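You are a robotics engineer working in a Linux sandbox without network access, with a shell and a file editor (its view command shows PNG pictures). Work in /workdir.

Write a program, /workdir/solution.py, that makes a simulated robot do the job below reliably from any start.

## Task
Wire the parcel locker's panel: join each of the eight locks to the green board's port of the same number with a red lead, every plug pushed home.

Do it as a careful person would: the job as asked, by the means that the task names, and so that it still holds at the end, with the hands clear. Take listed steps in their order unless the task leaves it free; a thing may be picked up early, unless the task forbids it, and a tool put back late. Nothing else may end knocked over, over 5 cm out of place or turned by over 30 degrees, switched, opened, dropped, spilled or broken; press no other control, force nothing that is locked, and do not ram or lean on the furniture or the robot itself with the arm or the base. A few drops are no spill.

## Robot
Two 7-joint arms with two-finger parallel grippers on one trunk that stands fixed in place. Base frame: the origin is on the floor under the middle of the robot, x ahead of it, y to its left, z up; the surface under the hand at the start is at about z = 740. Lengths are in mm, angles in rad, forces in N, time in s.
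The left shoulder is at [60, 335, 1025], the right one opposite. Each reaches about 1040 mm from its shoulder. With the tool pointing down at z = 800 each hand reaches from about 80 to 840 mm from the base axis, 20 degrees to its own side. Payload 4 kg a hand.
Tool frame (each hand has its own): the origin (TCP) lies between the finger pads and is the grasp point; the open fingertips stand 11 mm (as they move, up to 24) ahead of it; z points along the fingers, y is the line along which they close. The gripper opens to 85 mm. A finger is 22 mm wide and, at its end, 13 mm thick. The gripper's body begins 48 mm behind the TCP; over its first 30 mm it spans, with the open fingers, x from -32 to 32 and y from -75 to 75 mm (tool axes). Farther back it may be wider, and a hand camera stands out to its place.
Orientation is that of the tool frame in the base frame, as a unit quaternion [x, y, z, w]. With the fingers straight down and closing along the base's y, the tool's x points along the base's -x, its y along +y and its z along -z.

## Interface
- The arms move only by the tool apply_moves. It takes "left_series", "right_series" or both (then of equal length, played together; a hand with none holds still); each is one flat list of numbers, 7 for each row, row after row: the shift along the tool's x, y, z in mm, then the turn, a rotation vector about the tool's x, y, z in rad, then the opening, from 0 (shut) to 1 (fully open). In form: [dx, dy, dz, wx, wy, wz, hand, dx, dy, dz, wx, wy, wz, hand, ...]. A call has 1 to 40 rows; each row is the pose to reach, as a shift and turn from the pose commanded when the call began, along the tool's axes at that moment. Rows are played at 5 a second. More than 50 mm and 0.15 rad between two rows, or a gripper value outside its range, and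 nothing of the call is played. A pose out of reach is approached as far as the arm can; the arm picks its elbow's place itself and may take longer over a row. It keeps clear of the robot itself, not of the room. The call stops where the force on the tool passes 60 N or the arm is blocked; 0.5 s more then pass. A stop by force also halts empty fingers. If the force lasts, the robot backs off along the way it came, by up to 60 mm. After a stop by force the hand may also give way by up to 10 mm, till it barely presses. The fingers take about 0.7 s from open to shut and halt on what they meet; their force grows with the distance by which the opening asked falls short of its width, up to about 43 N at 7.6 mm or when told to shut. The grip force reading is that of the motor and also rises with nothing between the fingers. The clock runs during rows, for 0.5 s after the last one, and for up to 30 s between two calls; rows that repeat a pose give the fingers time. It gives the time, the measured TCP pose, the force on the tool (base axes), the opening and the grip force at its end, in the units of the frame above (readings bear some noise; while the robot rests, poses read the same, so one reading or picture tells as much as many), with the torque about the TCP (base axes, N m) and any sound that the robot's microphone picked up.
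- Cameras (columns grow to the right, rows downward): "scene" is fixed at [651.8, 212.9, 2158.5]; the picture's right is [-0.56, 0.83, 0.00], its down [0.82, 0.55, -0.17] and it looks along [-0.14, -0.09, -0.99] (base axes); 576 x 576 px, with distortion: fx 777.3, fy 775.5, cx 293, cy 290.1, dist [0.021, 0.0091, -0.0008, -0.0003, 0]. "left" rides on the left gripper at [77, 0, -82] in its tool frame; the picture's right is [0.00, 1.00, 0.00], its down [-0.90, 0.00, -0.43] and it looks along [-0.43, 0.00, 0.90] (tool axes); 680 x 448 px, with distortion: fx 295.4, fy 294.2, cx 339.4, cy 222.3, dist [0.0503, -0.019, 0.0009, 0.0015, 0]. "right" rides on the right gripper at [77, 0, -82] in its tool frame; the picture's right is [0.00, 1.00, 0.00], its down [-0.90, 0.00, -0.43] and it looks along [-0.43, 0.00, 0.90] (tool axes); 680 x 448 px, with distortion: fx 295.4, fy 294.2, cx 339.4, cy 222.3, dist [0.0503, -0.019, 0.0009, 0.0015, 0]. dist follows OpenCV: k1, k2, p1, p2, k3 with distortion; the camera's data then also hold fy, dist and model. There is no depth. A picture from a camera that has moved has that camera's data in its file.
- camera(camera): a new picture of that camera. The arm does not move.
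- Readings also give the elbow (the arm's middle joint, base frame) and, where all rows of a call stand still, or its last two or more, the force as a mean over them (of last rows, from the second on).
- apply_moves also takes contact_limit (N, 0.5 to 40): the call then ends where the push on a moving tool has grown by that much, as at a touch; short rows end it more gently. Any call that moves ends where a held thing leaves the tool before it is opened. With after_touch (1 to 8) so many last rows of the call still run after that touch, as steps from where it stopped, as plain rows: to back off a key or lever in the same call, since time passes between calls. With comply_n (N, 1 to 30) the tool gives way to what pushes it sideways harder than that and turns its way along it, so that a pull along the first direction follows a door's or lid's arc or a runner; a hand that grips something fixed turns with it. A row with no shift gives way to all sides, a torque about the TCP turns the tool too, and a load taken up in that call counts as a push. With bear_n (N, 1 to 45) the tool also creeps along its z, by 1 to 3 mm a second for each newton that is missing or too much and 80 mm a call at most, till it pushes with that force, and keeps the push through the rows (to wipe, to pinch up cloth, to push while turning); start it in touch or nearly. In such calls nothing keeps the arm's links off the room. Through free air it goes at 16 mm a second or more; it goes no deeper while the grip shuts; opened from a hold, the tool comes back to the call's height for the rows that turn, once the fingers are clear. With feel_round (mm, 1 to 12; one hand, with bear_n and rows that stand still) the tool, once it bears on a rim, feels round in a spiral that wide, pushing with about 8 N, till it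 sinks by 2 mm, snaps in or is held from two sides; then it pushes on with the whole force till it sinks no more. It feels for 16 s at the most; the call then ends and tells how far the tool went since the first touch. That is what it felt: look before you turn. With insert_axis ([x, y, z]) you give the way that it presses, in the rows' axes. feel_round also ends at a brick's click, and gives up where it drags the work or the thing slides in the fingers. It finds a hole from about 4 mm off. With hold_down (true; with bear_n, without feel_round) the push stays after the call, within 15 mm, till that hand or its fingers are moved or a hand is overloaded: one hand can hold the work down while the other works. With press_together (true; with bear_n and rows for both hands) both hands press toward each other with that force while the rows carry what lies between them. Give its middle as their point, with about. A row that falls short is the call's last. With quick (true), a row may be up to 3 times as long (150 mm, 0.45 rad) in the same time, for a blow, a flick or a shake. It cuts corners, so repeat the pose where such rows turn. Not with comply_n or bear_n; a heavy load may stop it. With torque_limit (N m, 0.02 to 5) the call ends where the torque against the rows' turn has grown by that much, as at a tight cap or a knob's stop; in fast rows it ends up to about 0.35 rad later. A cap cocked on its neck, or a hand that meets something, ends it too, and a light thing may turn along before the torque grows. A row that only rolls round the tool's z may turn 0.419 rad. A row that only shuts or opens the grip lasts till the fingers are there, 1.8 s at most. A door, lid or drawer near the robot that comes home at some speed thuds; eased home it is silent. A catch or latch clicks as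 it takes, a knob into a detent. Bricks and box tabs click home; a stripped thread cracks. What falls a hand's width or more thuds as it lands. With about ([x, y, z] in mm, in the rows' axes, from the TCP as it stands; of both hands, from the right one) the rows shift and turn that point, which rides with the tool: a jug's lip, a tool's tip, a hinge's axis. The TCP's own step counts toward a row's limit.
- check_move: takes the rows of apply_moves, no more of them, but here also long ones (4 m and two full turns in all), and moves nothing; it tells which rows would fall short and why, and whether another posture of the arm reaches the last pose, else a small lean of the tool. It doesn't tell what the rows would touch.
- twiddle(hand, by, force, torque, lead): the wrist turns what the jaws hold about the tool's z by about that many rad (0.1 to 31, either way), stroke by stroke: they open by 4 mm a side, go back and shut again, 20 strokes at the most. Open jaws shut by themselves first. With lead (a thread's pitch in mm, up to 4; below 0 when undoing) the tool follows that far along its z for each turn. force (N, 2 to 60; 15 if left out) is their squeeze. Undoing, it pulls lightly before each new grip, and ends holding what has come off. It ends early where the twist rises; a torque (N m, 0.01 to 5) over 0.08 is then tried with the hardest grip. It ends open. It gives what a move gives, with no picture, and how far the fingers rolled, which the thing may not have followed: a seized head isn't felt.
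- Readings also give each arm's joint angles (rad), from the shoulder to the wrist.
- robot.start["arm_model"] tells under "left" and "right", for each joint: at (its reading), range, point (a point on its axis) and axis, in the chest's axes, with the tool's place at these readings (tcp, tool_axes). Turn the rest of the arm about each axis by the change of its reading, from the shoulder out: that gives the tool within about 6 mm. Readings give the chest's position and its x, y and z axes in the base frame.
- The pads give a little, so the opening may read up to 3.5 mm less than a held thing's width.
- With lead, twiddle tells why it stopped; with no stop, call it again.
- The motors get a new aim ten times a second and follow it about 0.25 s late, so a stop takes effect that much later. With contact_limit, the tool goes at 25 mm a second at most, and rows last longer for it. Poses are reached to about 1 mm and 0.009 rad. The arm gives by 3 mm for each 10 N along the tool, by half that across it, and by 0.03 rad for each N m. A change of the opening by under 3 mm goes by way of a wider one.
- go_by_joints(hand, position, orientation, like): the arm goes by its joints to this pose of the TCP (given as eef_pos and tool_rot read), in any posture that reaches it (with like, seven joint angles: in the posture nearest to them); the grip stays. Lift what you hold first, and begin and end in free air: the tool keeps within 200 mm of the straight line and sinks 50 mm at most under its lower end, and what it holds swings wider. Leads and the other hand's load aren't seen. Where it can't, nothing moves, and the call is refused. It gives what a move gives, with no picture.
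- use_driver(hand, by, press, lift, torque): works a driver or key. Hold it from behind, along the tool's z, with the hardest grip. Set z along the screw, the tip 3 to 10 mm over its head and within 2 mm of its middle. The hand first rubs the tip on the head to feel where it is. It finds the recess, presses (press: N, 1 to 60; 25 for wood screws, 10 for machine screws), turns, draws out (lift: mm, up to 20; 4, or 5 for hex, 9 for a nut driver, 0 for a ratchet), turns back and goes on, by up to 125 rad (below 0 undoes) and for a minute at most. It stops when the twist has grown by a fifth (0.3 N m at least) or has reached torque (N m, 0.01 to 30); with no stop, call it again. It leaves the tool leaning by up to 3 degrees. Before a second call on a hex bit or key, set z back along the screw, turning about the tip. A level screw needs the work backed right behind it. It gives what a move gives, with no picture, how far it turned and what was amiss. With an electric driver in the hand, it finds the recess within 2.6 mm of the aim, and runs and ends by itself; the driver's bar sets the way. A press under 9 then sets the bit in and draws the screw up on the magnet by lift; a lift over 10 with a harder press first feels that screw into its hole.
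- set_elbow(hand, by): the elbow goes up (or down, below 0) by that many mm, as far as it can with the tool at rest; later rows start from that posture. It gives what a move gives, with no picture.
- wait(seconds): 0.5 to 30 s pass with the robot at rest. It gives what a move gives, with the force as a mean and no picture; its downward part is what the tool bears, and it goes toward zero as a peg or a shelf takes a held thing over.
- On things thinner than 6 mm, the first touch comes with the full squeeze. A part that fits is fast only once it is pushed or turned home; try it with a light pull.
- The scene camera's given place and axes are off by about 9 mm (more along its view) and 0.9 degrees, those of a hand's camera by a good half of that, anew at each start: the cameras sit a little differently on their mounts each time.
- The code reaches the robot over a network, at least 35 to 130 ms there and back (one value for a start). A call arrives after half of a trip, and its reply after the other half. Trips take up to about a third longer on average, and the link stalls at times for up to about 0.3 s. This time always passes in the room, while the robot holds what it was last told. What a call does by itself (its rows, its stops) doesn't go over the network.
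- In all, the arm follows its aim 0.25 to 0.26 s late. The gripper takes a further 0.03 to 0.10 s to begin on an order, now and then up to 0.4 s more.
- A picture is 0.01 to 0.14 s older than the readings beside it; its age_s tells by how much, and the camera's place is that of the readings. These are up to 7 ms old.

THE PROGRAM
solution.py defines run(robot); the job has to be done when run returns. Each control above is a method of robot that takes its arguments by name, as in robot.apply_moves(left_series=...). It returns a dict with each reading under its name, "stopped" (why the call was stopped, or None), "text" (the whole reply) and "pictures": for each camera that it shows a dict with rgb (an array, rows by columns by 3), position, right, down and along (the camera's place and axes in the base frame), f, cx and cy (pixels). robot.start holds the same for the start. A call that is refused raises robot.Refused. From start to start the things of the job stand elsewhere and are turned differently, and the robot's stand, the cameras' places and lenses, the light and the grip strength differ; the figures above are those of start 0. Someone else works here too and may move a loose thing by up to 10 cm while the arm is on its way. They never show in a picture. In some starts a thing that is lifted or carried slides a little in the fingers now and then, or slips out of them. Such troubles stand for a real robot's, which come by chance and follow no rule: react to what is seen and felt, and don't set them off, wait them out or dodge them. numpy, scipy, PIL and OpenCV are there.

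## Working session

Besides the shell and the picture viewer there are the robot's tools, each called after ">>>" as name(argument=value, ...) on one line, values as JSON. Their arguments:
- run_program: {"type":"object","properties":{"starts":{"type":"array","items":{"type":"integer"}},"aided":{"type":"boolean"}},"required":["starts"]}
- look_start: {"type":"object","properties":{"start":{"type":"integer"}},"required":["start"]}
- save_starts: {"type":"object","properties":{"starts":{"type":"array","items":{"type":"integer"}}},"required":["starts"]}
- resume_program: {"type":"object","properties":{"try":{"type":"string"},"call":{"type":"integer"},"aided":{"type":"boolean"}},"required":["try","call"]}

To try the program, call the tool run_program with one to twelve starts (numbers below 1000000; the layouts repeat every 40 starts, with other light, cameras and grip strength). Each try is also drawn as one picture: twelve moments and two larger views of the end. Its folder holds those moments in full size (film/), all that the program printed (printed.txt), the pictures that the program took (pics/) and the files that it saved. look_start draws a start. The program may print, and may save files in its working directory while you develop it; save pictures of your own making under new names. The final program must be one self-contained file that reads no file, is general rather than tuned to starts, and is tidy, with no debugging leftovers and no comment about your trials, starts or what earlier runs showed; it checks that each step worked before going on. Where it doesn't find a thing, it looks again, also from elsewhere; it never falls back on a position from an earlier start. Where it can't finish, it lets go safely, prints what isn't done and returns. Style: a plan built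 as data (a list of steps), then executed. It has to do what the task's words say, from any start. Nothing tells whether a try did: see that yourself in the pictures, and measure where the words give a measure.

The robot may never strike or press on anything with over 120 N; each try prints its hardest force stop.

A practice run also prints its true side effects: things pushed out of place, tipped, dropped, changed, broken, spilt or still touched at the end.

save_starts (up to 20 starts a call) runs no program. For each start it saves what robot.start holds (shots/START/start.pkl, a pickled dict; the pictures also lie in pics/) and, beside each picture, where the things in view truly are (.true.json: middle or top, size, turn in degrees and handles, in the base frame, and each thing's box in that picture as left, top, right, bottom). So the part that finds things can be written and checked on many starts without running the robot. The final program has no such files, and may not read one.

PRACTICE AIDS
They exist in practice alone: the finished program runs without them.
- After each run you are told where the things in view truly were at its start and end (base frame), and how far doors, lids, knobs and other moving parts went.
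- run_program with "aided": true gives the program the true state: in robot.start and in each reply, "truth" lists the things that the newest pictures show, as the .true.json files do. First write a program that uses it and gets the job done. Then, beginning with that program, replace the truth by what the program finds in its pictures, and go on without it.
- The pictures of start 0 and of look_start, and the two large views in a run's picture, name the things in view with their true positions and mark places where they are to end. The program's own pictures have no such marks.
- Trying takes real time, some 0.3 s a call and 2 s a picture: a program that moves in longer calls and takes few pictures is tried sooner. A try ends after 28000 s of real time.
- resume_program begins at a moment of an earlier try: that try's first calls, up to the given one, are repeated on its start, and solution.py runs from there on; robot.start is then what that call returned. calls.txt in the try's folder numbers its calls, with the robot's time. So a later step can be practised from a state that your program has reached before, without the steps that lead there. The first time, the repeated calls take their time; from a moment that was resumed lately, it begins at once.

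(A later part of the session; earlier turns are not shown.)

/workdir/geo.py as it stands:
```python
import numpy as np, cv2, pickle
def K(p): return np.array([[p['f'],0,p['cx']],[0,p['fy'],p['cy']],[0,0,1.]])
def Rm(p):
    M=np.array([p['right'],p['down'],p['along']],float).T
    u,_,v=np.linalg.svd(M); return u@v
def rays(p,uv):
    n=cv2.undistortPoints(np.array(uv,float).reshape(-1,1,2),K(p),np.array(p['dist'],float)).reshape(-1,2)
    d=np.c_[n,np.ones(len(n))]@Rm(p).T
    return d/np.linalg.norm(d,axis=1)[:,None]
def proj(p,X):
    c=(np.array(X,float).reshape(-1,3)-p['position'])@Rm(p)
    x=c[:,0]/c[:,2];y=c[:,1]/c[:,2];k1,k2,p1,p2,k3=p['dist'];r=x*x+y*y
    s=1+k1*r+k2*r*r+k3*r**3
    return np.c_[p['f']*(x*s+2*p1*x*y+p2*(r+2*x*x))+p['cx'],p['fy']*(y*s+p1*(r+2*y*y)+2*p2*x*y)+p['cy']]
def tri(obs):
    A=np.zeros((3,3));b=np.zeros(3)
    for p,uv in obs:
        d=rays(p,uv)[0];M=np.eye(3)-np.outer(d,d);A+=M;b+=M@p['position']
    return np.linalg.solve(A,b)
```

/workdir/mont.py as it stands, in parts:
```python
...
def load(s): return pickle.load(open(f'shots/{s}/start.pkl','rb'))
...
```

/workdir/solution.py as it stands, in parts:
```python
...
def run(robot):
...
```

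```bash
cd /workdir; cat > a.py <<'E'
from geo import *
L=[list(r['pictures'].values())[0] for r in pickle.load(open('runs/003_start0/log.pkl','rb'))]
out=[]
for i,x0,yc,zc in [(1,582.3,-140,782),(2,582,0,782),(7,573.5,280,778)]:
    u,v=np.meshgrid(np.arange(-180,180,0.2),np.arange(-50,60,0.2))
    X=np.stack([np.full_like(u,x0),yc-u,zc-v+10],-1)
    uv=proj(L[i],X).reshape(u.shape+(2,)).astype(np.float32)
    im=cv2.remap(L[i]['rgb'],uv[...,0],uv[...,1],cv2.INTER_CUBIC)
    out.append(np.clip(im*1.8,0,255).astype(np.uint8))
cv2.imwrite('v/a.png',np.vstack(out)[:,:,::-1])
for s in range(0,30,3):
    st=pickle.load(open(f'shots/{s}/start.pkl','rb'))
    for c in ['left','right']:
        p=st['pictures'][c]; print(s,c,p['f'],p['fy'],p['cx'],p['cy'],p['dist'],p['rgb'].mean((0,1)).round())
ims=[pickle.load(open(f'shots/{s}/start.pkl','rb'))['pictures'][['left','right'][s%2]]['rgb'] for s in range(1,13)]
cv2.imwrite('v/b.png',np.vstack([np.hstack(ims[i:i+3]) for i in range(0,12,3)])[:,:,::-1])
E
python3 a.py
```

```text
0 left 295.4 294.2 339.4 222.3 [ 0.0503 -0.019   0.0009  0.0015  0.    ] [83. 88. 79.]
0 right 295.4 294.2 339.4 222.3 [ 0.0503 -0.019   0.0009  0.0015  0.    ] [72. 83. 75.]
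3 left 295.4 294.2 339.4 222.3 [ 0.0503 -0.019   0.0009  0.0015  0.    ] [78. 81. 70.]
3 right 295.4 294.2 339.4 222.3 [ 0.0503 -0.019   0.0009  0.0015  0.    ] [77. 83. 72.]
6 left 295.4 294.2 339.4 222.3 [ 0.0503 -0.019   0.0009  0.0015  0.    ] [66. 71. 63.]
6 right 295.4 294.2 339.4 222.3 [ 0.0503 -0.019   0.0009  0.0015  0.    ] [62. 66. 59.]
9 left 295.4 294.2 339.4 222.3 [ 0.0503 -0.019   0.0009  0.0015  0.    ] [72. 78. 72.]
9 right 295.4 294.2 339.4 222.3 [ 0.0503 -0.019   0.0009  0.0015  0.    ] [79. 86. 79.]
12 left 295.4 294.2 339.4 222.3 [ 0.0503 -0.019   0.0009  0.0015  0.    ] [60. 69. 63.]
12 right 295.4 294.2 339.4 222.3 [ 0.0503 -0.019   0.0009  0.0015  0.    ] [59. 65. 60.]
15 left 295.4 294.2 339.4 222.3 [ 0.0503 -0.019   0.0009  0.0015  0.    ] [75. 82. 74.]
15 right 295.4 294.2 339.4 222.3 [ 0.0503 -0.019   0.0009  0.0015  0.    ] [74. 81. 72.]
18 left 295.4 294.2 339.4 222.3 [ 0.0503 -0.019   0.0009  0.0015  0.    ] [68. 79. 76.]
18 right 295.4 294.2 339.4 222.3 [ 0.0503 -0.019   0.0009  0.0015  0.    ] [ 96. 113. 110.]
21 left 295.4 294.2 339.4 222.3 [ 0.0503 -0.019   0.0009  0.0015  0.    ] [75. 83. 72.]
21 right 295.4 294.2 339.4 222.3 [ 0.0503 -0.019   0.0009  0.0015  0.    ] [75. 80. 68.]
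24 left 295.4 294.2 339.4 222.3 [ 0.0503 -0.019   0.0009  0.0015  0.    ] [68. 73. 66.]
24 right 295.4 294.2 339.4 222.3 [ 0.0503 -0.019   0.0009  0.0015  0.    ] [77. 83. 74.]
27 left 295.4 294.2 339.4 222.3 [ 0.0503 -0.019   0.0009  0.0015  0.    ] [69. 77. 70.]
27 right 295.4 294.2 339.4 222.3 [ 0.0503 -0.019   0.0009  0.0015  0.    ] [60. 69. 64.]
```

View /workdir/v/a.png

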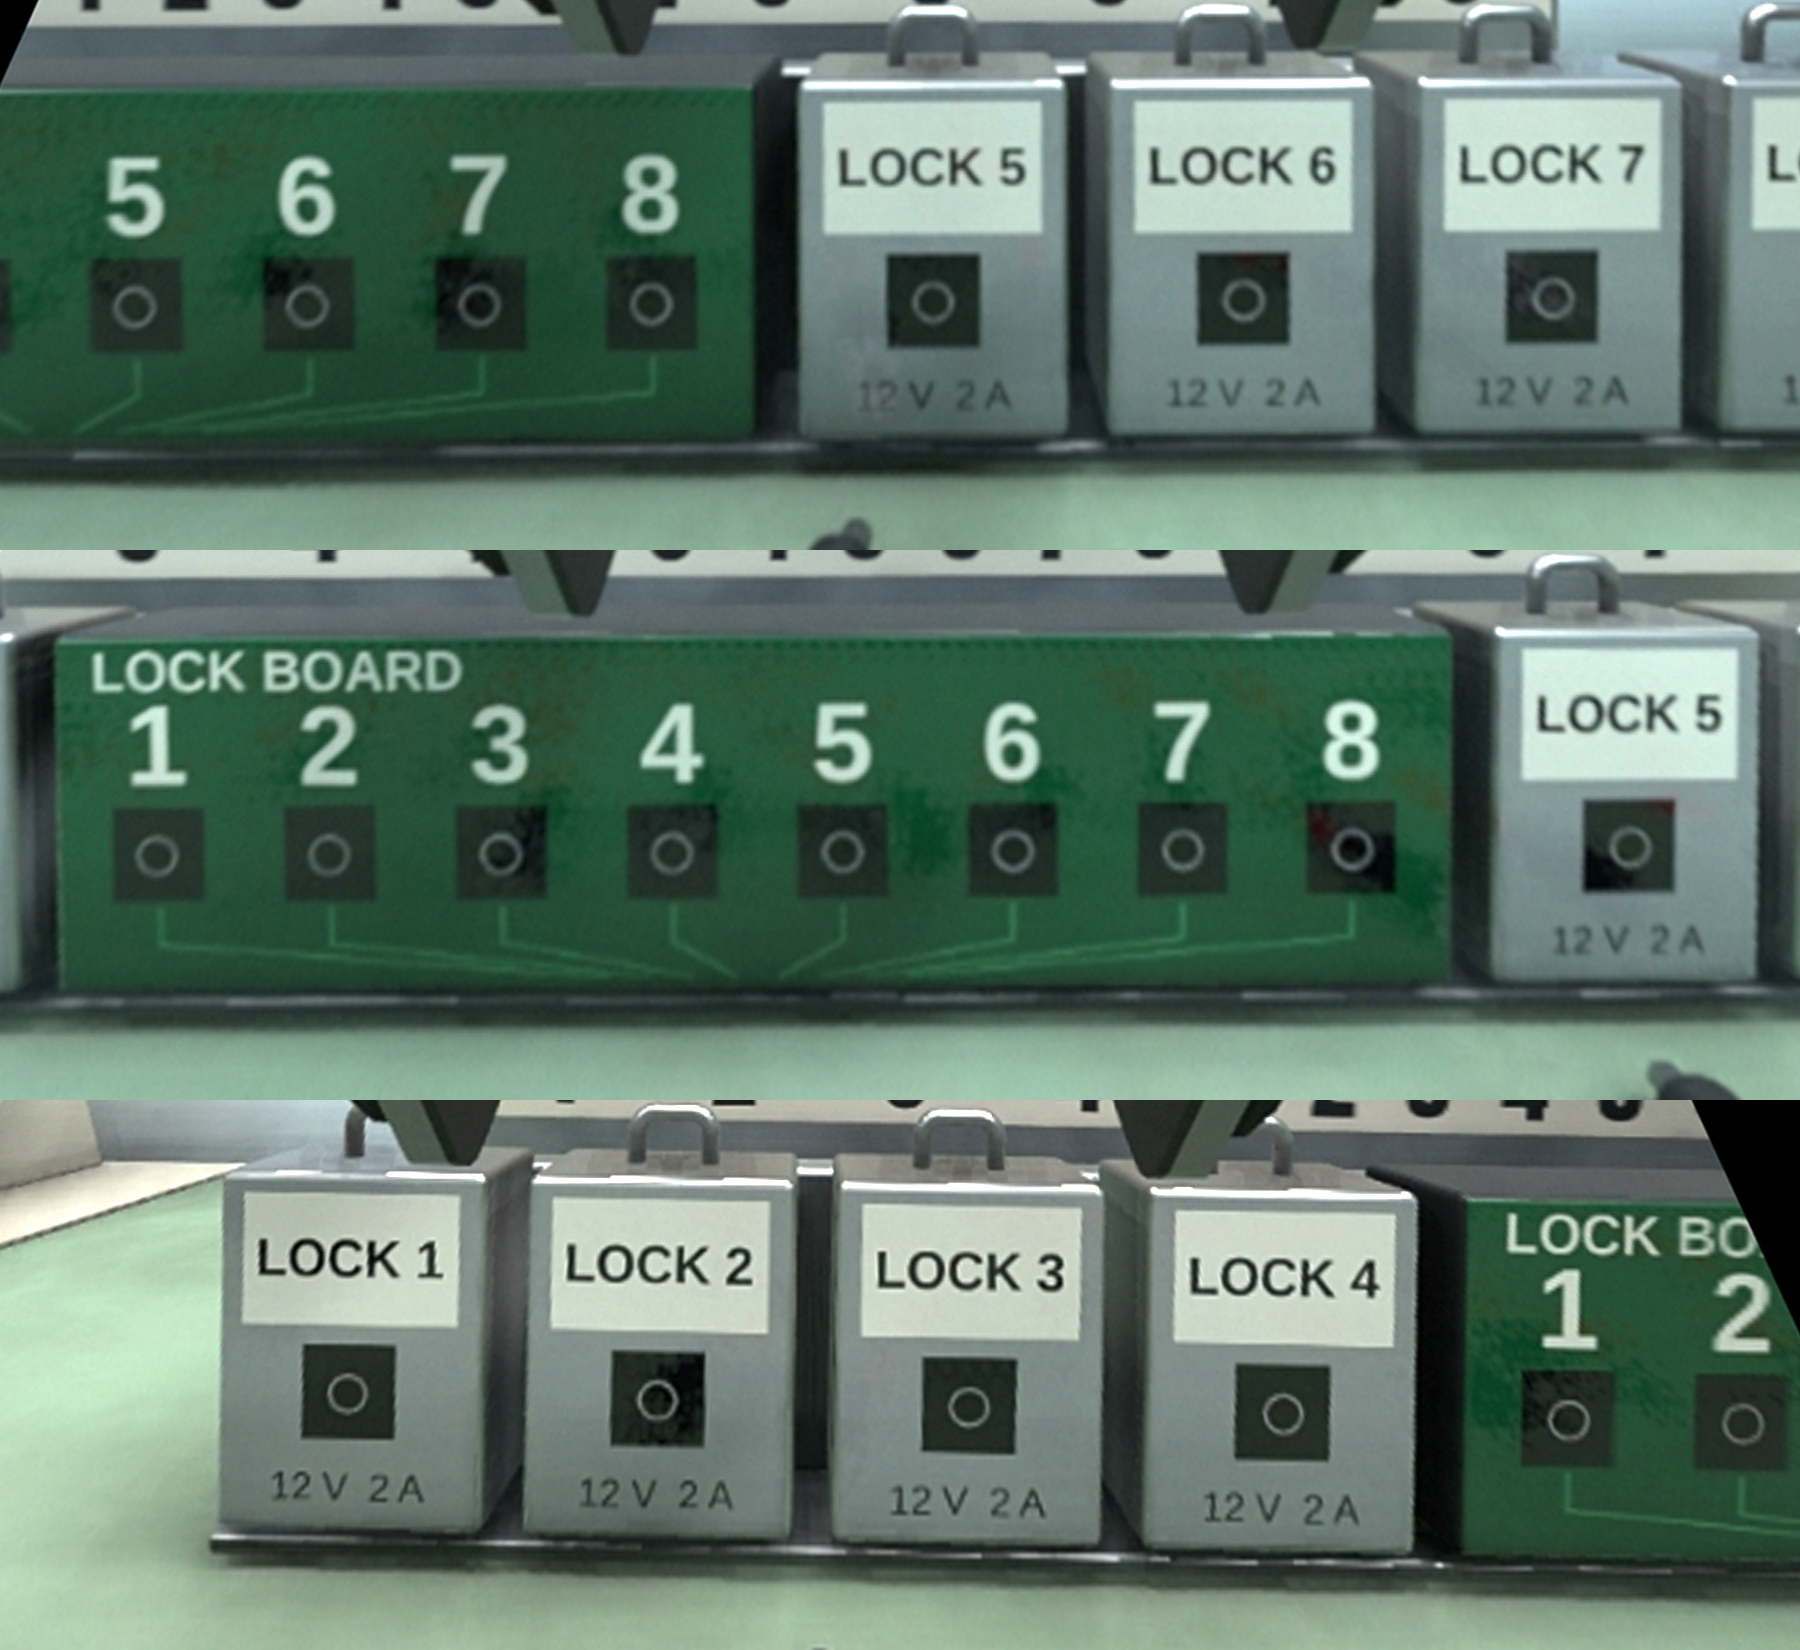

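View /workdir/v/b.png

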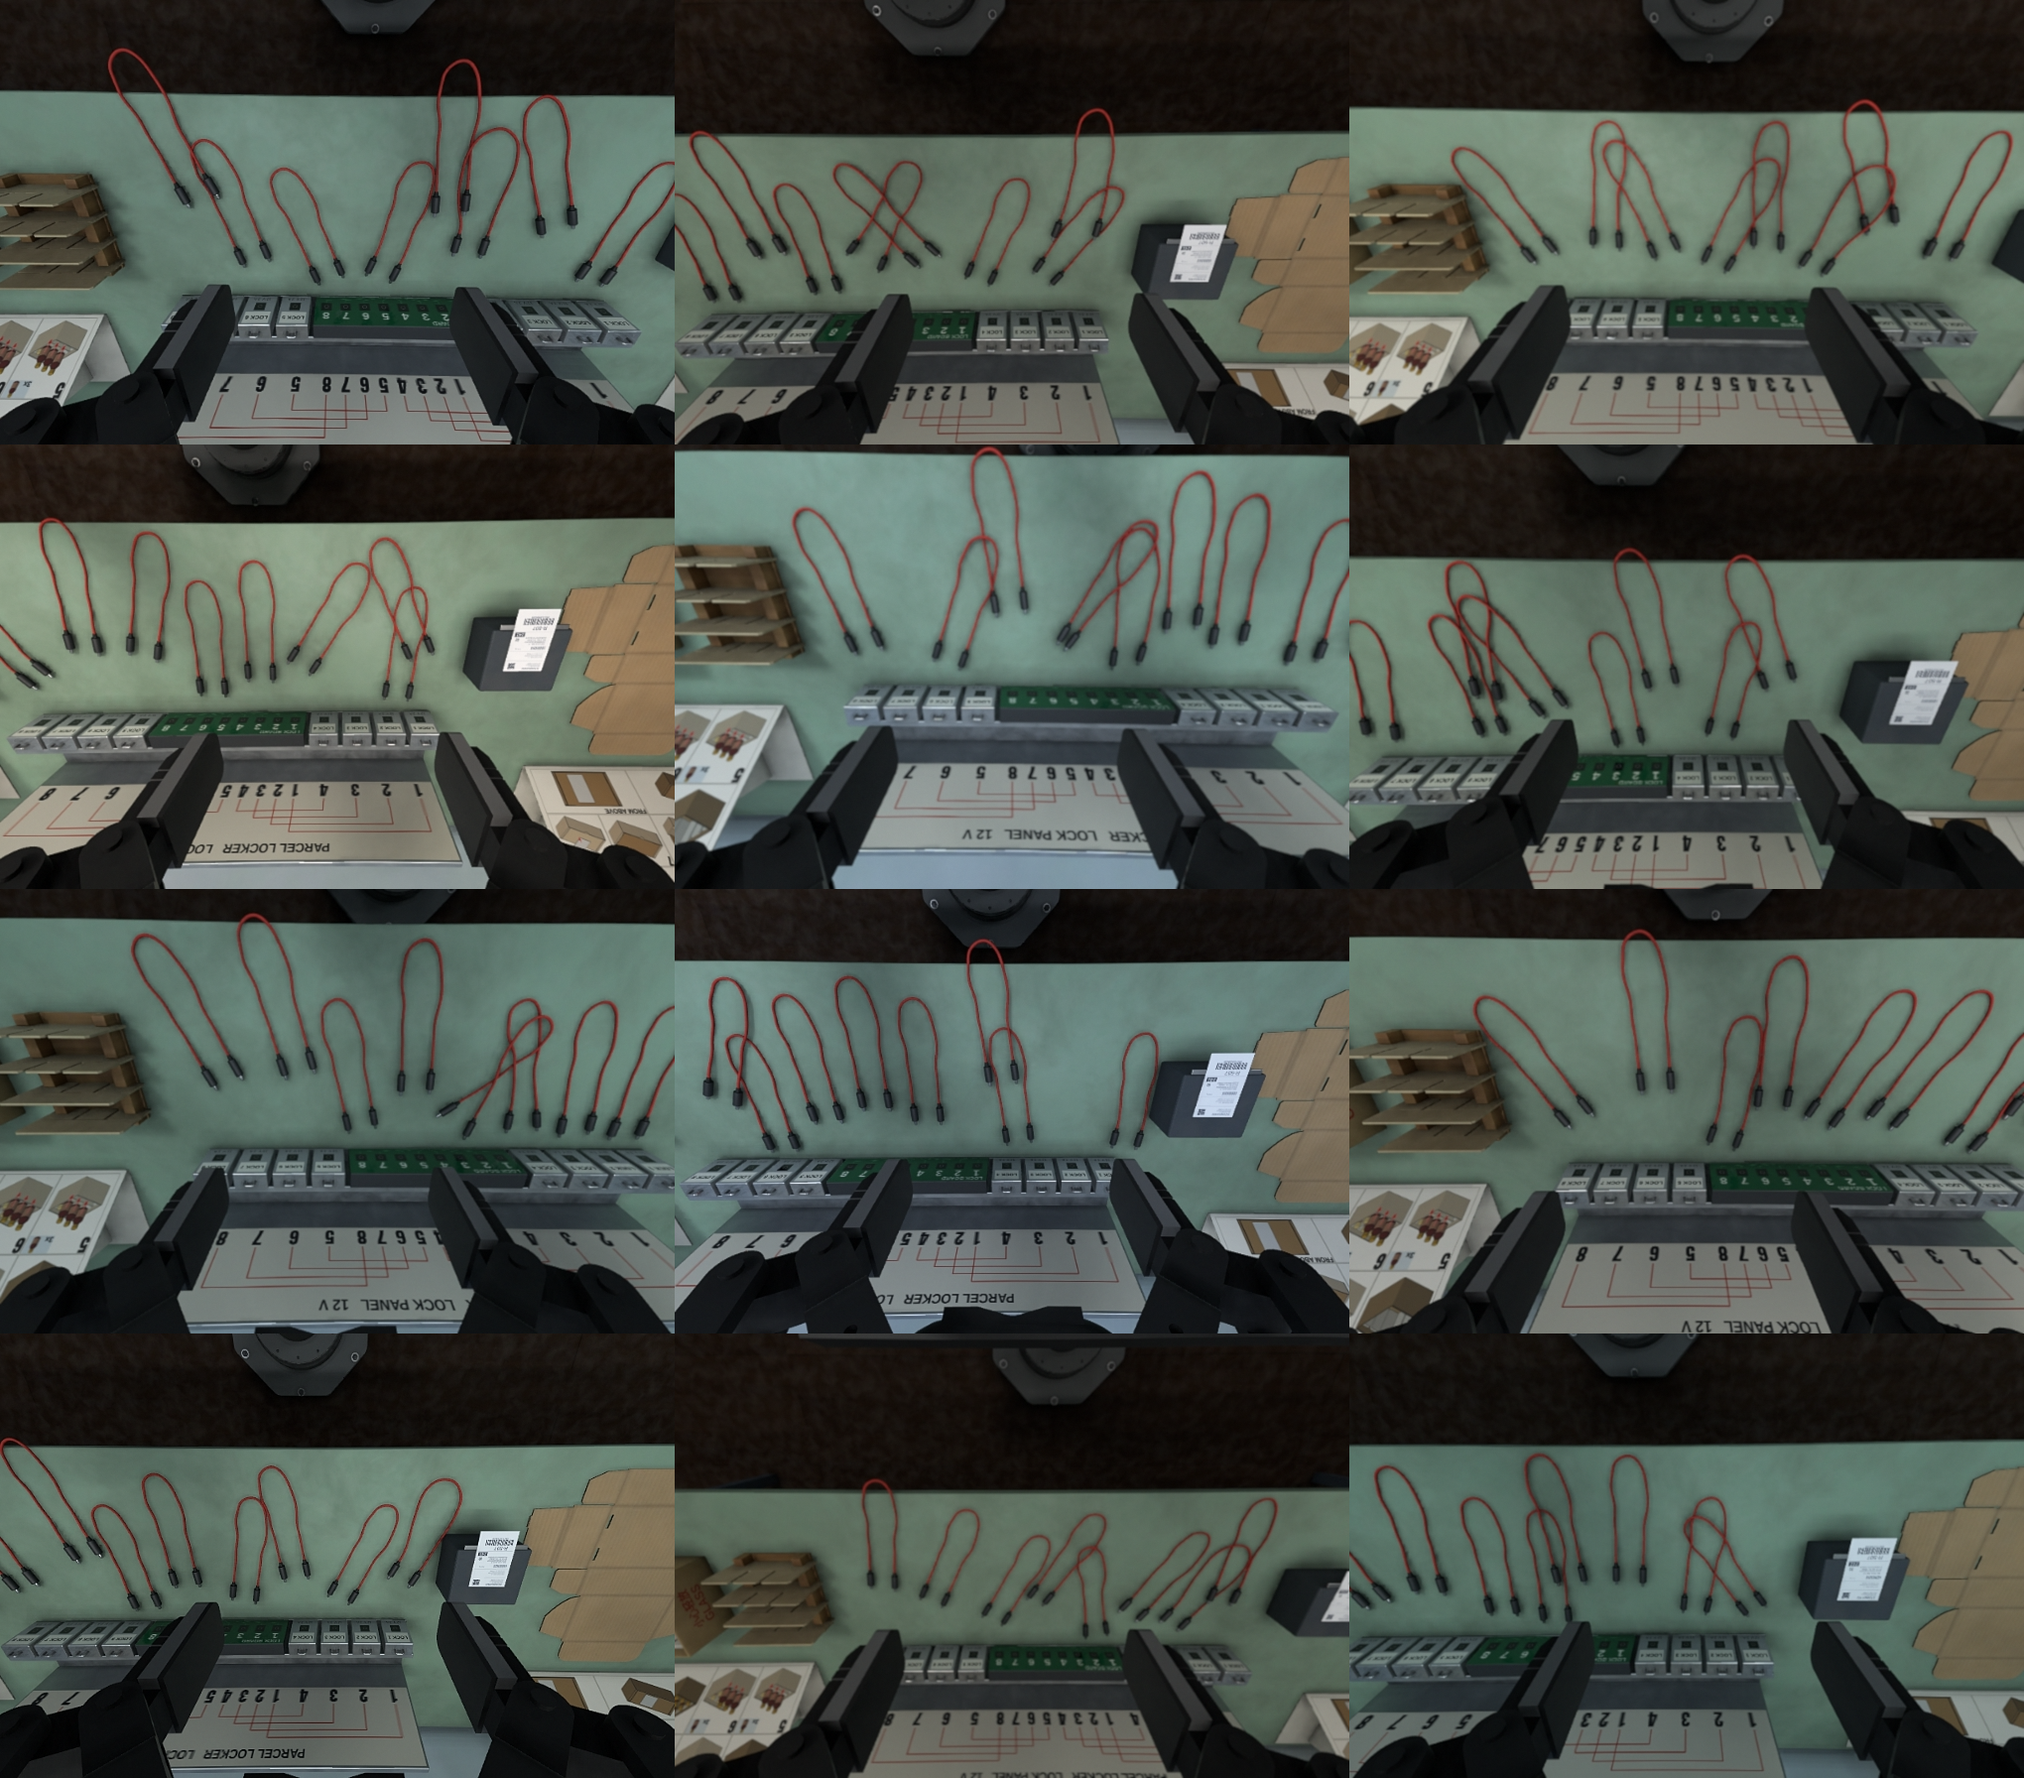

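```bash
mkdir -p /workdir/src; cd /workdir; cat > src/a_geom.py <<'E'
import numpy as np
import cv2
from scipy import ndimage, optimize
from scipy.spatial.transform import Rotation

HANDS = ("left", "right")
SIDE = {"left": 1.0, "right": -1.0}
TOOL_DOWN = np.diag([-1.0, 1.0, -1.0])
TABLE_Z = 740.0

# The panel's face, in mm: u runs to the robot's left, v up from the row of sockets.
SOCKET_HEIGHT = 40.0
PORT_U = {n: 119.0 - 34.0 * (n - 1) for n in range(1, 9)}
LOCK_U = {1: 361.0, 2: 299.0, 3: 237.0, 4: 175.0, 5: -175.0, 6: -237.0, 7: -299.0, 8: -361.0}
SOCKET_U = {**{("port", n): u for n, u in PORT_U.items()}, **{("lock", n): u for n, u in LOCK_U.items()}}
RING_RADIUS = 3.7


def unit(v):
    v = np.asarray(v, float)
    return v / np.linalg.norm(v, axis=-1, keepdims=True)


def wrap(angle):
    return (angle + np.pi) % (2 * np.pi) - np.pi


def heading(yaw):
    return np.array([np.cos(yaw), np.sin(yaw), 0.0])


def tool_axes(yaw, tilt):
    """Fingers down and leaning `tilt` towards the heading `yaw`, the camera behind them."""
    return Rotation.from_euler("ZY", [yaw, -tilt]).as_matrix() @ TOOL_DOWN


def camera_axes(picture):
    u, _, vt = np.linalg.svd(np.array([picture["right"], picture["down"], picture["along"]], float).T)
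    return u @ vt


class View:
    """A picture with its camera; `mount` corrects the camera's turn and place in its own axes."""

    def __init__(self, picture, mount=None):
        self.picture = picture
        self.rgb = np.ascontiguousarray(picture["rgb"]).astype(np.float32)
        self.given_axes = camera_axes(picture)
        self.given_position = np.array(picture["position"], float)
        self.focal = np.array([picture["f"], picture.get("fy", picture["f"])], float)
        self.centre = np.array([picture["cx"], picture["cy"]], float)
        self.dist = np.array(picture.get("dist", np.zeros(5)), float)
        self.set_mount(np.zeros(6) if mount is None else mount)

    def set_mount(self, mount):
        self.axes = self.given_axes @ Rotation.from_rotvec(mount[:3]).as_matrix()
        self.position = self.given_position + self.given_axes @ mount[3:]

    def project(self, points):
        c = (np.asarray(points, float) - self.position) @ self.axes
        depth = np.maximum(c[..., 2], 1e-3)
        x, y = np.clip(c[..., 0] / depth, -1.6, 1.6), np.clip(c[..., 1] / depth, -1.2, 1.2)
        k1, k2, p1, p2, k3 = self.dist
        r = x * x + y * y
        s = 1 + r * (k1 + r * (k2 + r * k3))
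        xd = x * s + 2 * p1 * x * y + p2 * (r + 2 * x * x)
        yd = y * s + p1 * (r + 2 * y * y) + 2 * p2 * x * y
        return np.stack([xd, yd], -1) * self.focal + self.centre

    def rays(self, pixels):
        matrix = np.array([[self.focal[0], 0, self.centre[0]], [0, self.focal[1], self.centre[1]], [0, 0, 1]])
        flat = cv2.undistortPoints(np.asarray(pixels, float).reshape(-1, 1, 2), matrix, self.dist).reshape(-1, 2)
        return unit(np.c_[flat, np.ones(len(flat))] @ self.axes.T)

    def inside(self, pixels, margin=2):
        height, width = self.rgb.shape[:2]
        x, y = pixels[..., 0], pixels[..., 1]
        return (x >= margin) & (x <= width - 1 - margin) & (y >= margin) & (y <= height - 1 - margin)

    def sample(self, points, image=None, cubic=False):
        """The picture's values at a grid of points, and where these are in the picture."""
        pixels = self.project(points).astype(np.float32)
        values = cv2.remap(self.rgb if image is None else image, pixels[..., 0], pixels[..., 1],
                           cv2.INTER_CUBIC if cubic else cv2.INTER_LINEAR, borderMode=cv2.BORDER_REPLICATE)
        return values, self.inside(pixels)


class Panel:
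    """The panel's frame: origin in the middle of the socket row, `inward` into the sockets."""

    def __init__(self, x, y, z, yaw):
        self.values = np.array([x, y, z, yaw], float)
        self.origin = self.values[:3]
        self.yaw = float(yaw)
        self.inward = heading(yaw)
        self.left = heading(yaw + np.pi / 2)
        self.table_z = z - SOCKET_HEIGHT

    def point(self, u, v=0.0, out=0.0):
        u, v, out = (np.asarray(a, float)[..., None] for a in (u, v, out))
        return self.origin + u * self.left + v * np.array([0.0, 0.0, 1.0]) - out * self.inward

    def coords(self, point):
        """(u, v, out) of a point of the base frame."""
        d = np.asarray(point, float) - self.origin
        return np.stack([d @ self.left, d[..., 2], -(d @ self.inward)], -1)
E
cat > src/b_panel.py <<'E'


# ---------------------------------------------------------------- finding the panel

def face_pattern(u, v):
    """Rough brightness and greenness of the panel's face at a grid of places."""
    grey, green = np.full(u.shape, 0.15, np.float32), np.zeros(u.shape, np.float32)

    def box(middle, half, low, high):
        return (abs(u - middle) < half) & (v > low) & (v < high)

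    board = box(0, 139, -27, 42)
    grey[board], green[board] = 0.25, 1.0
    for middle in PORT_U.values():
        grey[box(middle, 5, 14, 29)], green[box(middle, 5, 14, 29)] = 0.6, 0.4
    for middle in LOCK_U.values():
        grey[box(middle, 26.5, -27, 44)] = 0.6
        grey[box(middle, 22, 14, 40)] = 0.9
    for middle in SOCKET_U.values():
        grey[box(middle, 9, -9, 9)], green[box(middle, 9, -9, 9)] = 0.15, 0.1
    return np.dstack([grey, green])


def face_channels(view, blur):
    rgb = cv2.GaussianBlur(view.rgb, (0, 0), blur)
    green = (rgb[..., 1] - rgb[..., 0]) / (rgb[..., 1] + rgb[..., 0] + 25)
    return np.dstack([np.log(rgb.mean(2) + 20), green]).astype(np.float32)


def slide_pattern(view, channels, panel, pattern, step, reach):
    """Correlation of the picture with the face's pattern, for shifts up to `reach` along the panel."""
    v = np.arange(-24, 42, step)
    u = np.arange(-388 - reach, 388 + reach + step / 2, step)[:pattern.shape[1] + 2 * int(reach / step)]
    values, seen = view.sample(panel.point(*np.meshgrid(u, v)), channels)
    seen = seen.astype(np.float32)
    ones = np.ones(pattern.shape[:2], np.float32)

    def total(a, b):
        return cv2.matchTemplate(np.ascontiguousarray(a), np.ascontiguousarray(b), cv2.TM_CCORR)[0].astype(float)

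    count = total(seen, ones) + 1e-6
    score = 0.0
    for c in range(2):
        a, b = (values[..., c] - values[..., c].mean()) * seen, pattern[..., c]
        sum_a, sum_b = total(a, ones), total(seen, b)
        spread = (total(a * a, ones) - sum_a ** 2 / count) * (total(seen, b * b) - sum_b ** 2 / count)
        score = score + 0.5 * (total(a, b) - sum_a * sum_b / count) / np.sqrt(np.maximum(spread, 1.0))
    return score * np.minimum(1.0, count / (0.35 * ones.size))


def search_panel(views, around, depths, yaws, step, reach):
    """The best-fitting panel among those shifted and turned from `around`, with its score."""
    pattern = face_pattern(*np.meshgrid(np.arange(-388, 388, step), np.arange(-24, 42, step)))
    pattern = cv2.GaussianBlur(pattern, (0, 0), 0.7)
    channels = [face_channels(view, 0.8) for view in views]
    best = (-1.0, around)
    for yaw in yaws:
        for depth in depths:
            panel = Panel(*around.point(0, 0, -depth), around.yaw + yaw)
            score = np.mean([slide_pattern(v, c, panel, pattern, step, reach) for v, c in zip(views, channels)], 0)
            k = int(np.argmax(score))
            if score[k] > best[0]:
                best = (score[k], Panel(*panel.point(k * step - reach), panel.yaw))
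    return best[1], best[0]


def find_panel(views):
    ahead = Panel(650.0, 0.0, TABLE_Z + SOCKET_HEIGHT, 0.0)
    panel, _ = search_panel(views, ahead, np.arange(-240, 241, 12), np.radians(np.arange(-18, 19, 2)), 6.0, 300)
    return search_panel(views, panel, np.arange(-12, 13, 3), np.radians(np.arange(-2, 2.1, 0.5)), 3.0, 15)


def find_ring(view, panel, u, reach):
    """Pixel of the bright ring of the socket near u, or None."""
    step, half = 0.25, 6.0
    axis = np.arange(-half, half + step / 2, step)
    radius = np.hypot(*np.meshgrid(axis, axis))
    ring = np.exp(-0.5 * ((radius - RING_RADIUS) / 0.6) ** 2)
    disc = radius < half
    ring = ((ring - ring[disc].mean()) * disc).astype(np.float32)
    axis = np.arange(-half - reach, half + reach + step / 2, step)
    du, v = np.meshgrid(axis, axis)
    values, seen = view.sample(panel.point(u + du, v), view.rgb.mean(2), cubic=True)
    if not seen.all():
        return None
    score = cv2.matchTemplate(values, ring, cv2.TM_CCOEFF_NORMED)
    row, col = np.unravel_index(np.argmax(score), score.shape)
    if score[row, col] < 0.5 or not (0 < row < len(score) - 1 and 0 < col < len(score) - 1):
        return None

    def peak(a, b, c):
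        return 0.5 * (a - c) / (a - 2 * b + c)

    du = (col + peak(*score[row, col - 1:col + 2])) * step - reach
    v = (row + peak(*score[row - 1:row + 2, col])) * step - reach
    return view.project(panel.point(u + du, v))


def find_rings(view, panel, reach):
    """[(u, pixel)] of the sockets that the picture shows large enough."""
    found = []
    for u in SOCKET_U.values():
        corners = view.project(panel.point([u, u + 1, u], [0, 0, 1]))
        if np.linalg.svd(corners[1:] - corners[0])[1].min() > 0.75:
            pixel = find_ring(view, panel, u, reach)
            if pixel is not None:
                found.append((u, pixel))
    return found


def fit_mounts(sightings, panel):
    """Panel and both cameras' mounts from rings seen at many turns: [(hand, view, rings)]."""
    def unpack(x):
        return Panel(*x[:4]), {"left": x[4:10], "right": x[10:16]}

    def misses(x):
        model, mounts = unpack(x)
        out = []
        for hand, view, rings in sightings:
            view.set_mount(mounts[hand])
            out.append((view.project(model.point([u for u, _ in rings])) - [p for _, p in rings]).ravel())
        return np.concatenate(out)

    weak = np.tile([5.0] * 3 + [0.01] * 3, 2)
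    fit = optimize.least_squares(lambda x: np.r_[misses(x), x[4:] * weak], np.r_[panel.values, np.zeros(12)],
                                 loss="soft_l1", f_scale=0.3, x_scale=np.r_[1, 1, 1, 0.005, 0.01 / weak * 2.5])
    return (*unpack(fit.x), float(np.median(abs(misses(fit.x)))))
E
cat > a.py <<'E'
import pickle,time
exec(open('src/a_geom.py').read()+open('src/b_panel.py').read())
np.set_printoptions(precision=3,suppress=True)
for s in range(30):
    st=pickle.load(open(f'shots/{s}/start.pkl','rb'))
    t=time.time()
    vs=[View(st['pictures'][h]) for h in HANDS]
    p,sc=find_panel(vs)
    print(s,p.values[:2].round(),np.degrees(p.yaw).round(1),round(sc,2),round(time.time()-t,1),[ (lambda q:(q[0].values[:2].round().tolist(),round(float(np.degrees(q[0].yaw)),1),round(float(q[1]),2)))(search_panel([v],p,np.arange(-21,22,3),np.radians(np.arange(-2,2.1,.5)),3.,15)) for v in vs])
E
python3 a.py
```

```text
Still running in the background as job /tmp/bash_jobs.1000/cb67198c74a4 (pid 1207).
```

```bash
cat /tmp/bash_jobs.1000/cb67198c74a4/stdout; top -bn1 | head -12; kill -- -$(cat /tmp/bash_jobs.1000/cb67198c74a4/pid)
```

```text
top - 08:35:55 up 25 min,  0 users,  load average: 1.00, 0.89, 0.49
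Tasks: 75 total, 2 running, 73 sleep, 0 d-sleep, 0 stopped, 0 zombie
%Cpu(s): 50.0 us,  2.4 sy,  0.0 ni, 47.6 id,  0.0 wa,  0.0 hi,  0.0 si,  0.0 st 
MiB Mem :   3987.3 total,   3717.0 free,    323.2 used,    138.9 buff/cache     
MiB Swap:      0.0 total,      0.0 free,      0.0 used.   3664.1 avail Mem 

  PID USER      PR  NI    VIRT    RES    SHR S  %CPU  %MEM     TIME+ COMMAND
 1213 agent     20   0  487148 123408  54348 R  98.2   3.0   9:42.70 python3.13
    1 root      10 -10   67380  12876   9976 S   0.0   0.3   0:05.96 process_a+
    2 root      20   0       0      0      0 S   0.0   0.0   0:00.00 kthreadd
    3 root      20   0       0      0      0 S   0.0   0.0   0:00.00 pool_work+
    4 root       0 -20       0      0      0 I   0.0   0.0   0:00.00 kworker/R+
```

```bash
cd /workdir; cat > a.py <<'E'
import pickle,time,cProfile
exec(open('src/a_geom.py').read()+open('src/b_panel.py').read())
st=pickle.load(open(f'shots/0/start.pkl','rb'))
vs=[View(st['pictures'][h]) for h in HANDS]
ahead = Panel(650.0, 0.0, TABLE_Z + SOCKET_HEIGHT, 0.0)
cProfile.run("r=search_panel(vs, ahead, np.arange(-240, 241, 12), np.radians([0]), 6.0, 300)",sort='tottime')
print(r[0].values,r[1])
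E
timeout 100 python3 a.py | head -20; lscpu | grep -E "Model name|MHz"
```

```text
         14626 function calls in 0.977 seconds

   Ordered by: internal time

   ncalls  tottime  percall  cumtime  percall filename:lineno(function)
      902    0.761    0.001    0.761    0.001 {matchTemplate}
       82    0.031    0.000    0.040    0.000 <string>:59(project)
       82    0.025    0.000    0.908    0.011 <string>:136(slide_pattern)
      133    0.022    0.000    0.024    0.000 <string>:99(point)
      207    0.022    0.000    0.022    0.000 {method 'reduce' of 'numpy.ufunc' objects}
        3    0.014    0.005    0.014    0.005 {GaussianBlur}
        2    0.011    0.006    0.049    0.025 <string>:130(face_channels)
     1068    0.010    0.000    0.010    0.000 {method 'astype' of 'numpy.ndarray' objects}
       82    0.008    0.000    0.008    0.000 {remap}
      902    0.007    0.000    0.776    0.001 <string>:144(total)
      207    0.007    0.000    0.034    0.000 _methods.py:117(_mean)
       82    0.006    0.000    0.006    0.000 <string>:75(inside)
      166    0.005    0.000    0.007    0.000 _stride_tricks_impl.py:340(_broadcast_to)
        3    0.004    0.001    0.004    0.001 _shape_base_impl.py:676(dstack)
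        1    0.004    0.004    0.975    0.975 <string>:157(search_panel)bash: lscpu: command not found
```

```bash
cd /workdir; python3 - <<'E'
s=open('src/b_panel.py').read()
s=s.replace("""        return cv2.matchTemplate(np.ascontiguousarray(a), np.ascontiguousarray(b), cv2.TM_CCORR)[0].astype(float)
""","""        spectrum = (fft.rfft(a, size) * np.conj(fft.rfft(b, size))).sum(0)
        return fft.irfft(spectrum, size)[:a.shape[1] - b.shape[1] + 1].astype(float)
""").replace("""    ones = np.ones(pattern.shape[:2], np.float32)
""","""    ones = np.ones(pattern.shape[:2], np.float32)
    size = fft.next_fast_len(len(u), True)
""").replace("count = total(seen, ones) + 1e-6","count = np.maximum(total(seen, ones), 1.0)")
open('src/b_panel.py','w').write(s)
s=open('src/a_geom.py').read().replace("import ndimage, optimize","import fft, ndimage, optimize")
open('src/a_geom.py','w').write(s)
E
cat > a.py <<'E'
import pickle,time
exec(open('src/a_geom.py').read()+open('src/b_panel.py').read())
np.set_printoptions(precision=3,suppress=True)
for s in range(30):
    st=pickle.load(open(f'shots/{s}/start.pkl','rb'))
    t=time.time()
    vs=[View(st['pictures'][h]) for h in HANDS]
    p,sc=find_panel(vs)
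    print(s,p.values[:2].round(),np.degrees(p.yaw).round(1),round(sc,2),round(time.time()-t,1),[ (lambda q:(q[0].values[:2].round().tolist(),round(float(np.degrees(q[0].yaw)),1),round(float(q[1]),2)))(search_panel([v],p,np.arange(-21,22,3),np.radians(np.arange(-2,2.1,.5)),3.,15)) for v in vs],flush=True)
E
timeout 400 python3 a.py
```

```text
0 [587.  30.] 0.5 0.74 5.4 [([572.0, 27.0], -1.0, 0.94), ([587.0, 30.0], 0.5, 0.93)]
1 [731. -18.] -0.5 0.63 5.7 [([725.0, -18.0], 1.0, 0.61), ([731.0, -18.0], -1.0, 0.71)]
2 [734.  33.] 0.0 0.64 6.0 [([737.0, 33.0], 0.0, 0.74), ([728.0, 30.0], -0.5, 0.67)]
3 [686.  27.] -1.0 0.68 5.6 [([686.0, 24.0], -1.0, 0.75), ([686.0, 30.0], 0.0, 0.69)]
4 [626.  78.] 0.5 0.75 3.2 [([629.0, 78.0], 0.5, 0.92), ([620.0, 78.0], -0.5, 0.72)]
5 [ 578. -120.] -0.5 0.84 3.2 [([578.0, -117.0], 0.5, 0.84), ([578.0, -123.0], -0.5, 0.92)]
6 [731.  24.] 0.0 0.65 3.5 [([725.0, 24.0], 0.5, 0.68), ([737.0, 27.0], 0.5, 0.74)]
7 [623. -24.] 0.5 0.77 3.5 [([623.0, -21.0], 0.0, 0.82), ([626.0, -33.0], -1.0, 0.81)]
8 [ 623. -120.] 0.0 0.8 4.4 [([623.0, -120.0], 0.5, 0.75), ([623.0, -120.0], 0.0, 0.86)]
9 [683.  78.] 0.0 0.74 3.5 [([674.0, 84.0], 0.0, 0.75), ([686.0, 78.0], 0.0, 0.92)]
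10 [ 674. -126.] 0.5 0.7 3.4 [([674.0, -123.0], 0.0, 0.71), ([677.0, -126.0], -0.5, 0.75)]
11 [734. -72.] 0.5 0.77 3.2 [([734.0, -72.0], 0.5, 0.82), ([737.0, -72.0], 0.5, 0.73)]
12 [737. -63.] 0.5 0.62 3.3 [([737.0, -60.0], 0.5, 0.77), ([722.0, -69.0], 0.0, 0.69)]
13 [578. -18.] 0.0 0.8 3.9 [([584.0, -21.0], 0.0, 0.91), ([575.0, -18.0], -0.5, 0.9)]
14 [635.  33.] -0.5 0.79 3.8 [([635.0, 36.0], 0.0, 0.9), ([629.0, 24.0], -0.5, 0.88)]
15 [629. -63.] 0.5 0.84 3.5 [([632.0, -72.0], 1.0, 0.83), ([629.0, -60.0], 0.0, 0.91)]
16 [728.  75.] -1.0 0.63 4.0 [([716.0, 84.0], 0.5, 0.74), ([731.0, 72.0], -0.5, 0.71)]
17 [626. -12.] 0.0 0.86 3.8 [([629.0, -12.0], 0.0, 0.91), ([623.0, -12.0], 0.0, 0.9)]
18 [578. -18.] -0.5 0.79 3.3 [([572.0, -12.0], 0.5, 0.83), ([578.0, -21.0], -0.5, 0.91)]
19 [728.  24.] -0.5 0.69 3.3 [([728.0, 21.0], 0.0, 0.71), ([731.0, 27.0], -0.5, 0.7)]
20 [731. -78.] -0.5 0.67 4.0 [([734.0, -78.0], -1.0, 0.72), ([728.0, -81.0], -1.0, 0.67)]
21 [635. -24.] 0.0 0.92 5.5 [([635.0, -24.0], 0.0, 0.92), ([635.0, -24.0], 0.0, 0.92)]
22 [ 725. -120.] -0.5 0.63 4.6 [([728.0, -123.0], -0.5, 0.7), ([719.0, -120.0], -0.5, 0.66)]
23 [677. -21.] 0.0 0.77 5.1 [([677.0, -21.0], 0.5, 0.87), ([674.0, -21.0], -1.0, 0.72)]
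24 [677. -12.] 1.0 0.72 5.2 [([677.0, -9.0], 1.0, 0.76), ([677.0, -15.0], 0.5, 0.7)]
25 [680. -66.] 1.0 0.61 5.5 [([683.0, -63.0], 0.5, 0.72), ([671.0, -69.0], 0.0, 0.72)]
26 [677. -69.] -0.5 0.69 4.9 [([677.0, -63.0], 0.5, 0.74), ([674.0, -75.0], -0.5, 0.81)]
27 [677. -66.] 0.0 0.77 4.3 [([677.0, -63.0], 0.0, 0.79), ([674.0, -69.0], -0.5, 0.81)]
28 [665. -21.] 0.5 0.63 4.2 [([674.0, -27.0], -0.5, 0.73), ([662.0, -18.0], -0.5, 0.71)]
29 [626.  78.] 0.5 0.88 5.3 [([626.0, 78.0], 0.5, 0.91), ([626.0, 78.0], 0.5, 0.84)]
```

```bash
cd /workdir; cat > src/c_arms.py <<'E'


# ---------------------------------------------------------------- moving

FULL_OPENING = 85.0


class Arms:
    """Absolute moves of both hands on top of the robot's relative rows."""

    def __init__(self, robot):
        self.robot = robot
        self.reply = robot.start
        self.aim = {hand: self.pose(hand) for hand in HANDS}
        self.grip = {hand: min(self.opening(hand), FULL_OPENING) for hand in HANDS}
        self.mount = {hand: np.zeros(6) for hand in HANDS}

    def pose(self, hand):
        return (np.array(self.reply[hand + "_eef_pos"], float),
                Rotation.from_quat(self.reply[hand + "_tool_rot"]).as_matrix())

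    def opening(self, hand):
        return float(self.reply[hand + "_opening"])

    def force(self, hand):
        return np.array(self.reply[hand + "_wrist_force"], float)

    def look(self, hand):
        return View(self.robot.camera(camera=hand)["pictures"][hand], self.mount[hand])

    def samples(self, hand, waypoints, step):
        """Poses and openings, one a row, through waypoints (position, axes, opening)."""
        (position, axes), grip = self.aim[hand], self.grip[hand]
        out = []
        for to_position, to_axes, to_grip in waypoints:
            to_position = position if to_position is None else np.asarray(to_position, float)
            to_axes = axes if to_axes is None else to_axes
            grip = grip if to_grip is None else to_grip
            turn = Rotation.from_matrix(axes.T @ to_axes).as_rotvec()
            count = int(np.ceil(max(np.linalg.norm(to_position - position) / step,
                                    np.linalg.norm(turn) / min(0.13, step / 200), 1e-3)))
            for k in np.arange(1, count + 1) / count:
                out.append((position + k * (to_position - position),
                            axes @ Rotation.from_rotvec(k * turn).as_matrix(), grip))
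            position, axes = to_position, to_axes
        return out

    def move(self, paths, step=40.0, **options):
        """Plays {hand: waypoints}; returns why the robot stopped early, or None."""
        samples = {hand: self.samples(hand, waypoints, step) for hand, waypoints in paths.items()}
        length = max(len(s) for s in samples.values())
        samples = {hand: s + s[-1:] * (length - len(s)) for hand, s in samples.items()}
        for first in range(0, length, 40):
            series = {}
            for hand, poses in samples.items():
                position, axes = self.aim[hand]
                rows = [[*axes.T @ (p - position), *Rotation.from_matrix(axes.T @ a).as_rotvec(), g / FULL_OPENING]
                        for p, a, g in poses[first:first + 40]]
                series[hand + "_series"] = [float(x) for x in np.ravel(rows)]
            self.reply = self.robot.apply_moves(**series, **options)
            stopped = self.reply["stopped"]
            for hand, poses in samples.items():
                position, axes, self.grip[hand] = poses[first:first + 40][-1]
                self.aim[hand] = self.pose(hand) if stopped else (position, axes)
            if stopped:
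                return stopped
        return None
E
cat > dev.py <<'E'

import pickle, time, os
np.set_printoptions(precision=2, suppress=True, linewidth=200)
LOG=[]
_move=Arms.move
def _m(self,paths,**k):
    t=time.time(); r=_move(self,paths,**k)
    for h in paths:
        p,a=self.pose(h)
        print(f"t={self.reply['time']} real {time.time()-t:.1f} {h} pos",p,'err',p-self.aim[h][0],'rot',1000*Rotation.from_matrix(a@self.aim[h][1].T).as_rotvec(),'F',self.force(h),'M',self.reply[h+'_moment'],'open',self.opening(h),self.reply[h+'_grasp_force'],'STOP' if r else '',r or '',{k:v for k,v in self.reply.items() if not k.startswith(('left','right','chest')) and k not in('text','time','stopped','pictures','arm_model')} or '')
    return r
Arms.move=_m
_look=Arms.look
def _l(self,h):
    v=_look(self,h); LOG.append(dict(hand=h,picture=v.picture,mount=self.mount[h],reply={k:x for k,x in self.reply.items() if k!='pictures'}))
    print('picture',len(LOG)-1,h); pickle.dump(LOG,open('log.pkl','wb')); return v
Arms.look=_l
def eye_pose(target,yaw,tilt,distance):
    axes=tool_axes(np.radians(yaw),np.radians(tilt))
    along=axes@unit([-0.53,0,0.85])
    return target-distance*along-axes@np.array([77.,0,-82]),axes
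def calibrate(arms):
    panel,score=find_panel([View(arms.robot.start['pictures'][h]) for h in HANDS])
    print(panel.values,score)
    sight=[]
    for u,yaw,tilt,dist in [(200,0,25,260),(230,35,40,220),(230,0,55,220),(230,-35,40,220),(200,-30,12,200),(230,30,12,200)]:
        paths={}
        for h in HANDS:
            uu=u+(70 if yaw*SIDE[h]>0 else -60 if yaw else 0)
            axes=tool_axes(np.radians(yaw),np.radians(tilt))
            p=panel.point(SIDE[h]*uu,0)-dist*(axes@unit([-0.43,0,0.9]))-axes@np.array([77.,0,-82])
            p[2]=max(p[2],panel.origin[2]+50)
            paths[h]=[(p,axes,85)]
        arms.move(paths)
        for h in HANDS:
            v=arms.look(h)
            local,sc=search_panel([v],panel,np.arange(-21,22,3),np.radians([-1,0,1]),3.,15)
            rings=find_rings(v,local,5)
            print(h,local.values,sc,len(rings))
            if rings: sight.append((h,v,rings))
    panel,arms.mount,res=fit_mounts(sight,panel)
    print('panel',panel.values,arms.mount,res)
    pickle.dump((panel.values,arms.mount),open('cal.pkl','wb'))
    return panel
E
cat > exp.py <<'E'
def run(robot):
    print(os.getcwd(), os.path.exists('/workdir/dev.py'))
    arms=Arms(robot)
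    panel=calibrate(arms)
    # fingers against the table
    h='right'
    arms.move({'left':[([400,300,1000],tool_axes(0,0),85)],h:[([400,-330,900],tool_axes(0,0),13),([400,-330,775],None,13)]})
    for g,tilt in [(13,0),(24,0),(13,20),(13,30)]:
        arms.move({h:[([400,-330,775],tool_axes(0,np.radians(tilt)),g),(None,None,None),(None,None,None)]})
        arms.move({h:[([400,-330,750],None,None)]},step=1,contact_limit=4)
        print(arms.reply['text'])
        arms.move({h:[(None,None,None)]*3})
E
cat src/*.py dev.py exp.py > solution.py
```

```text
(no output)
```

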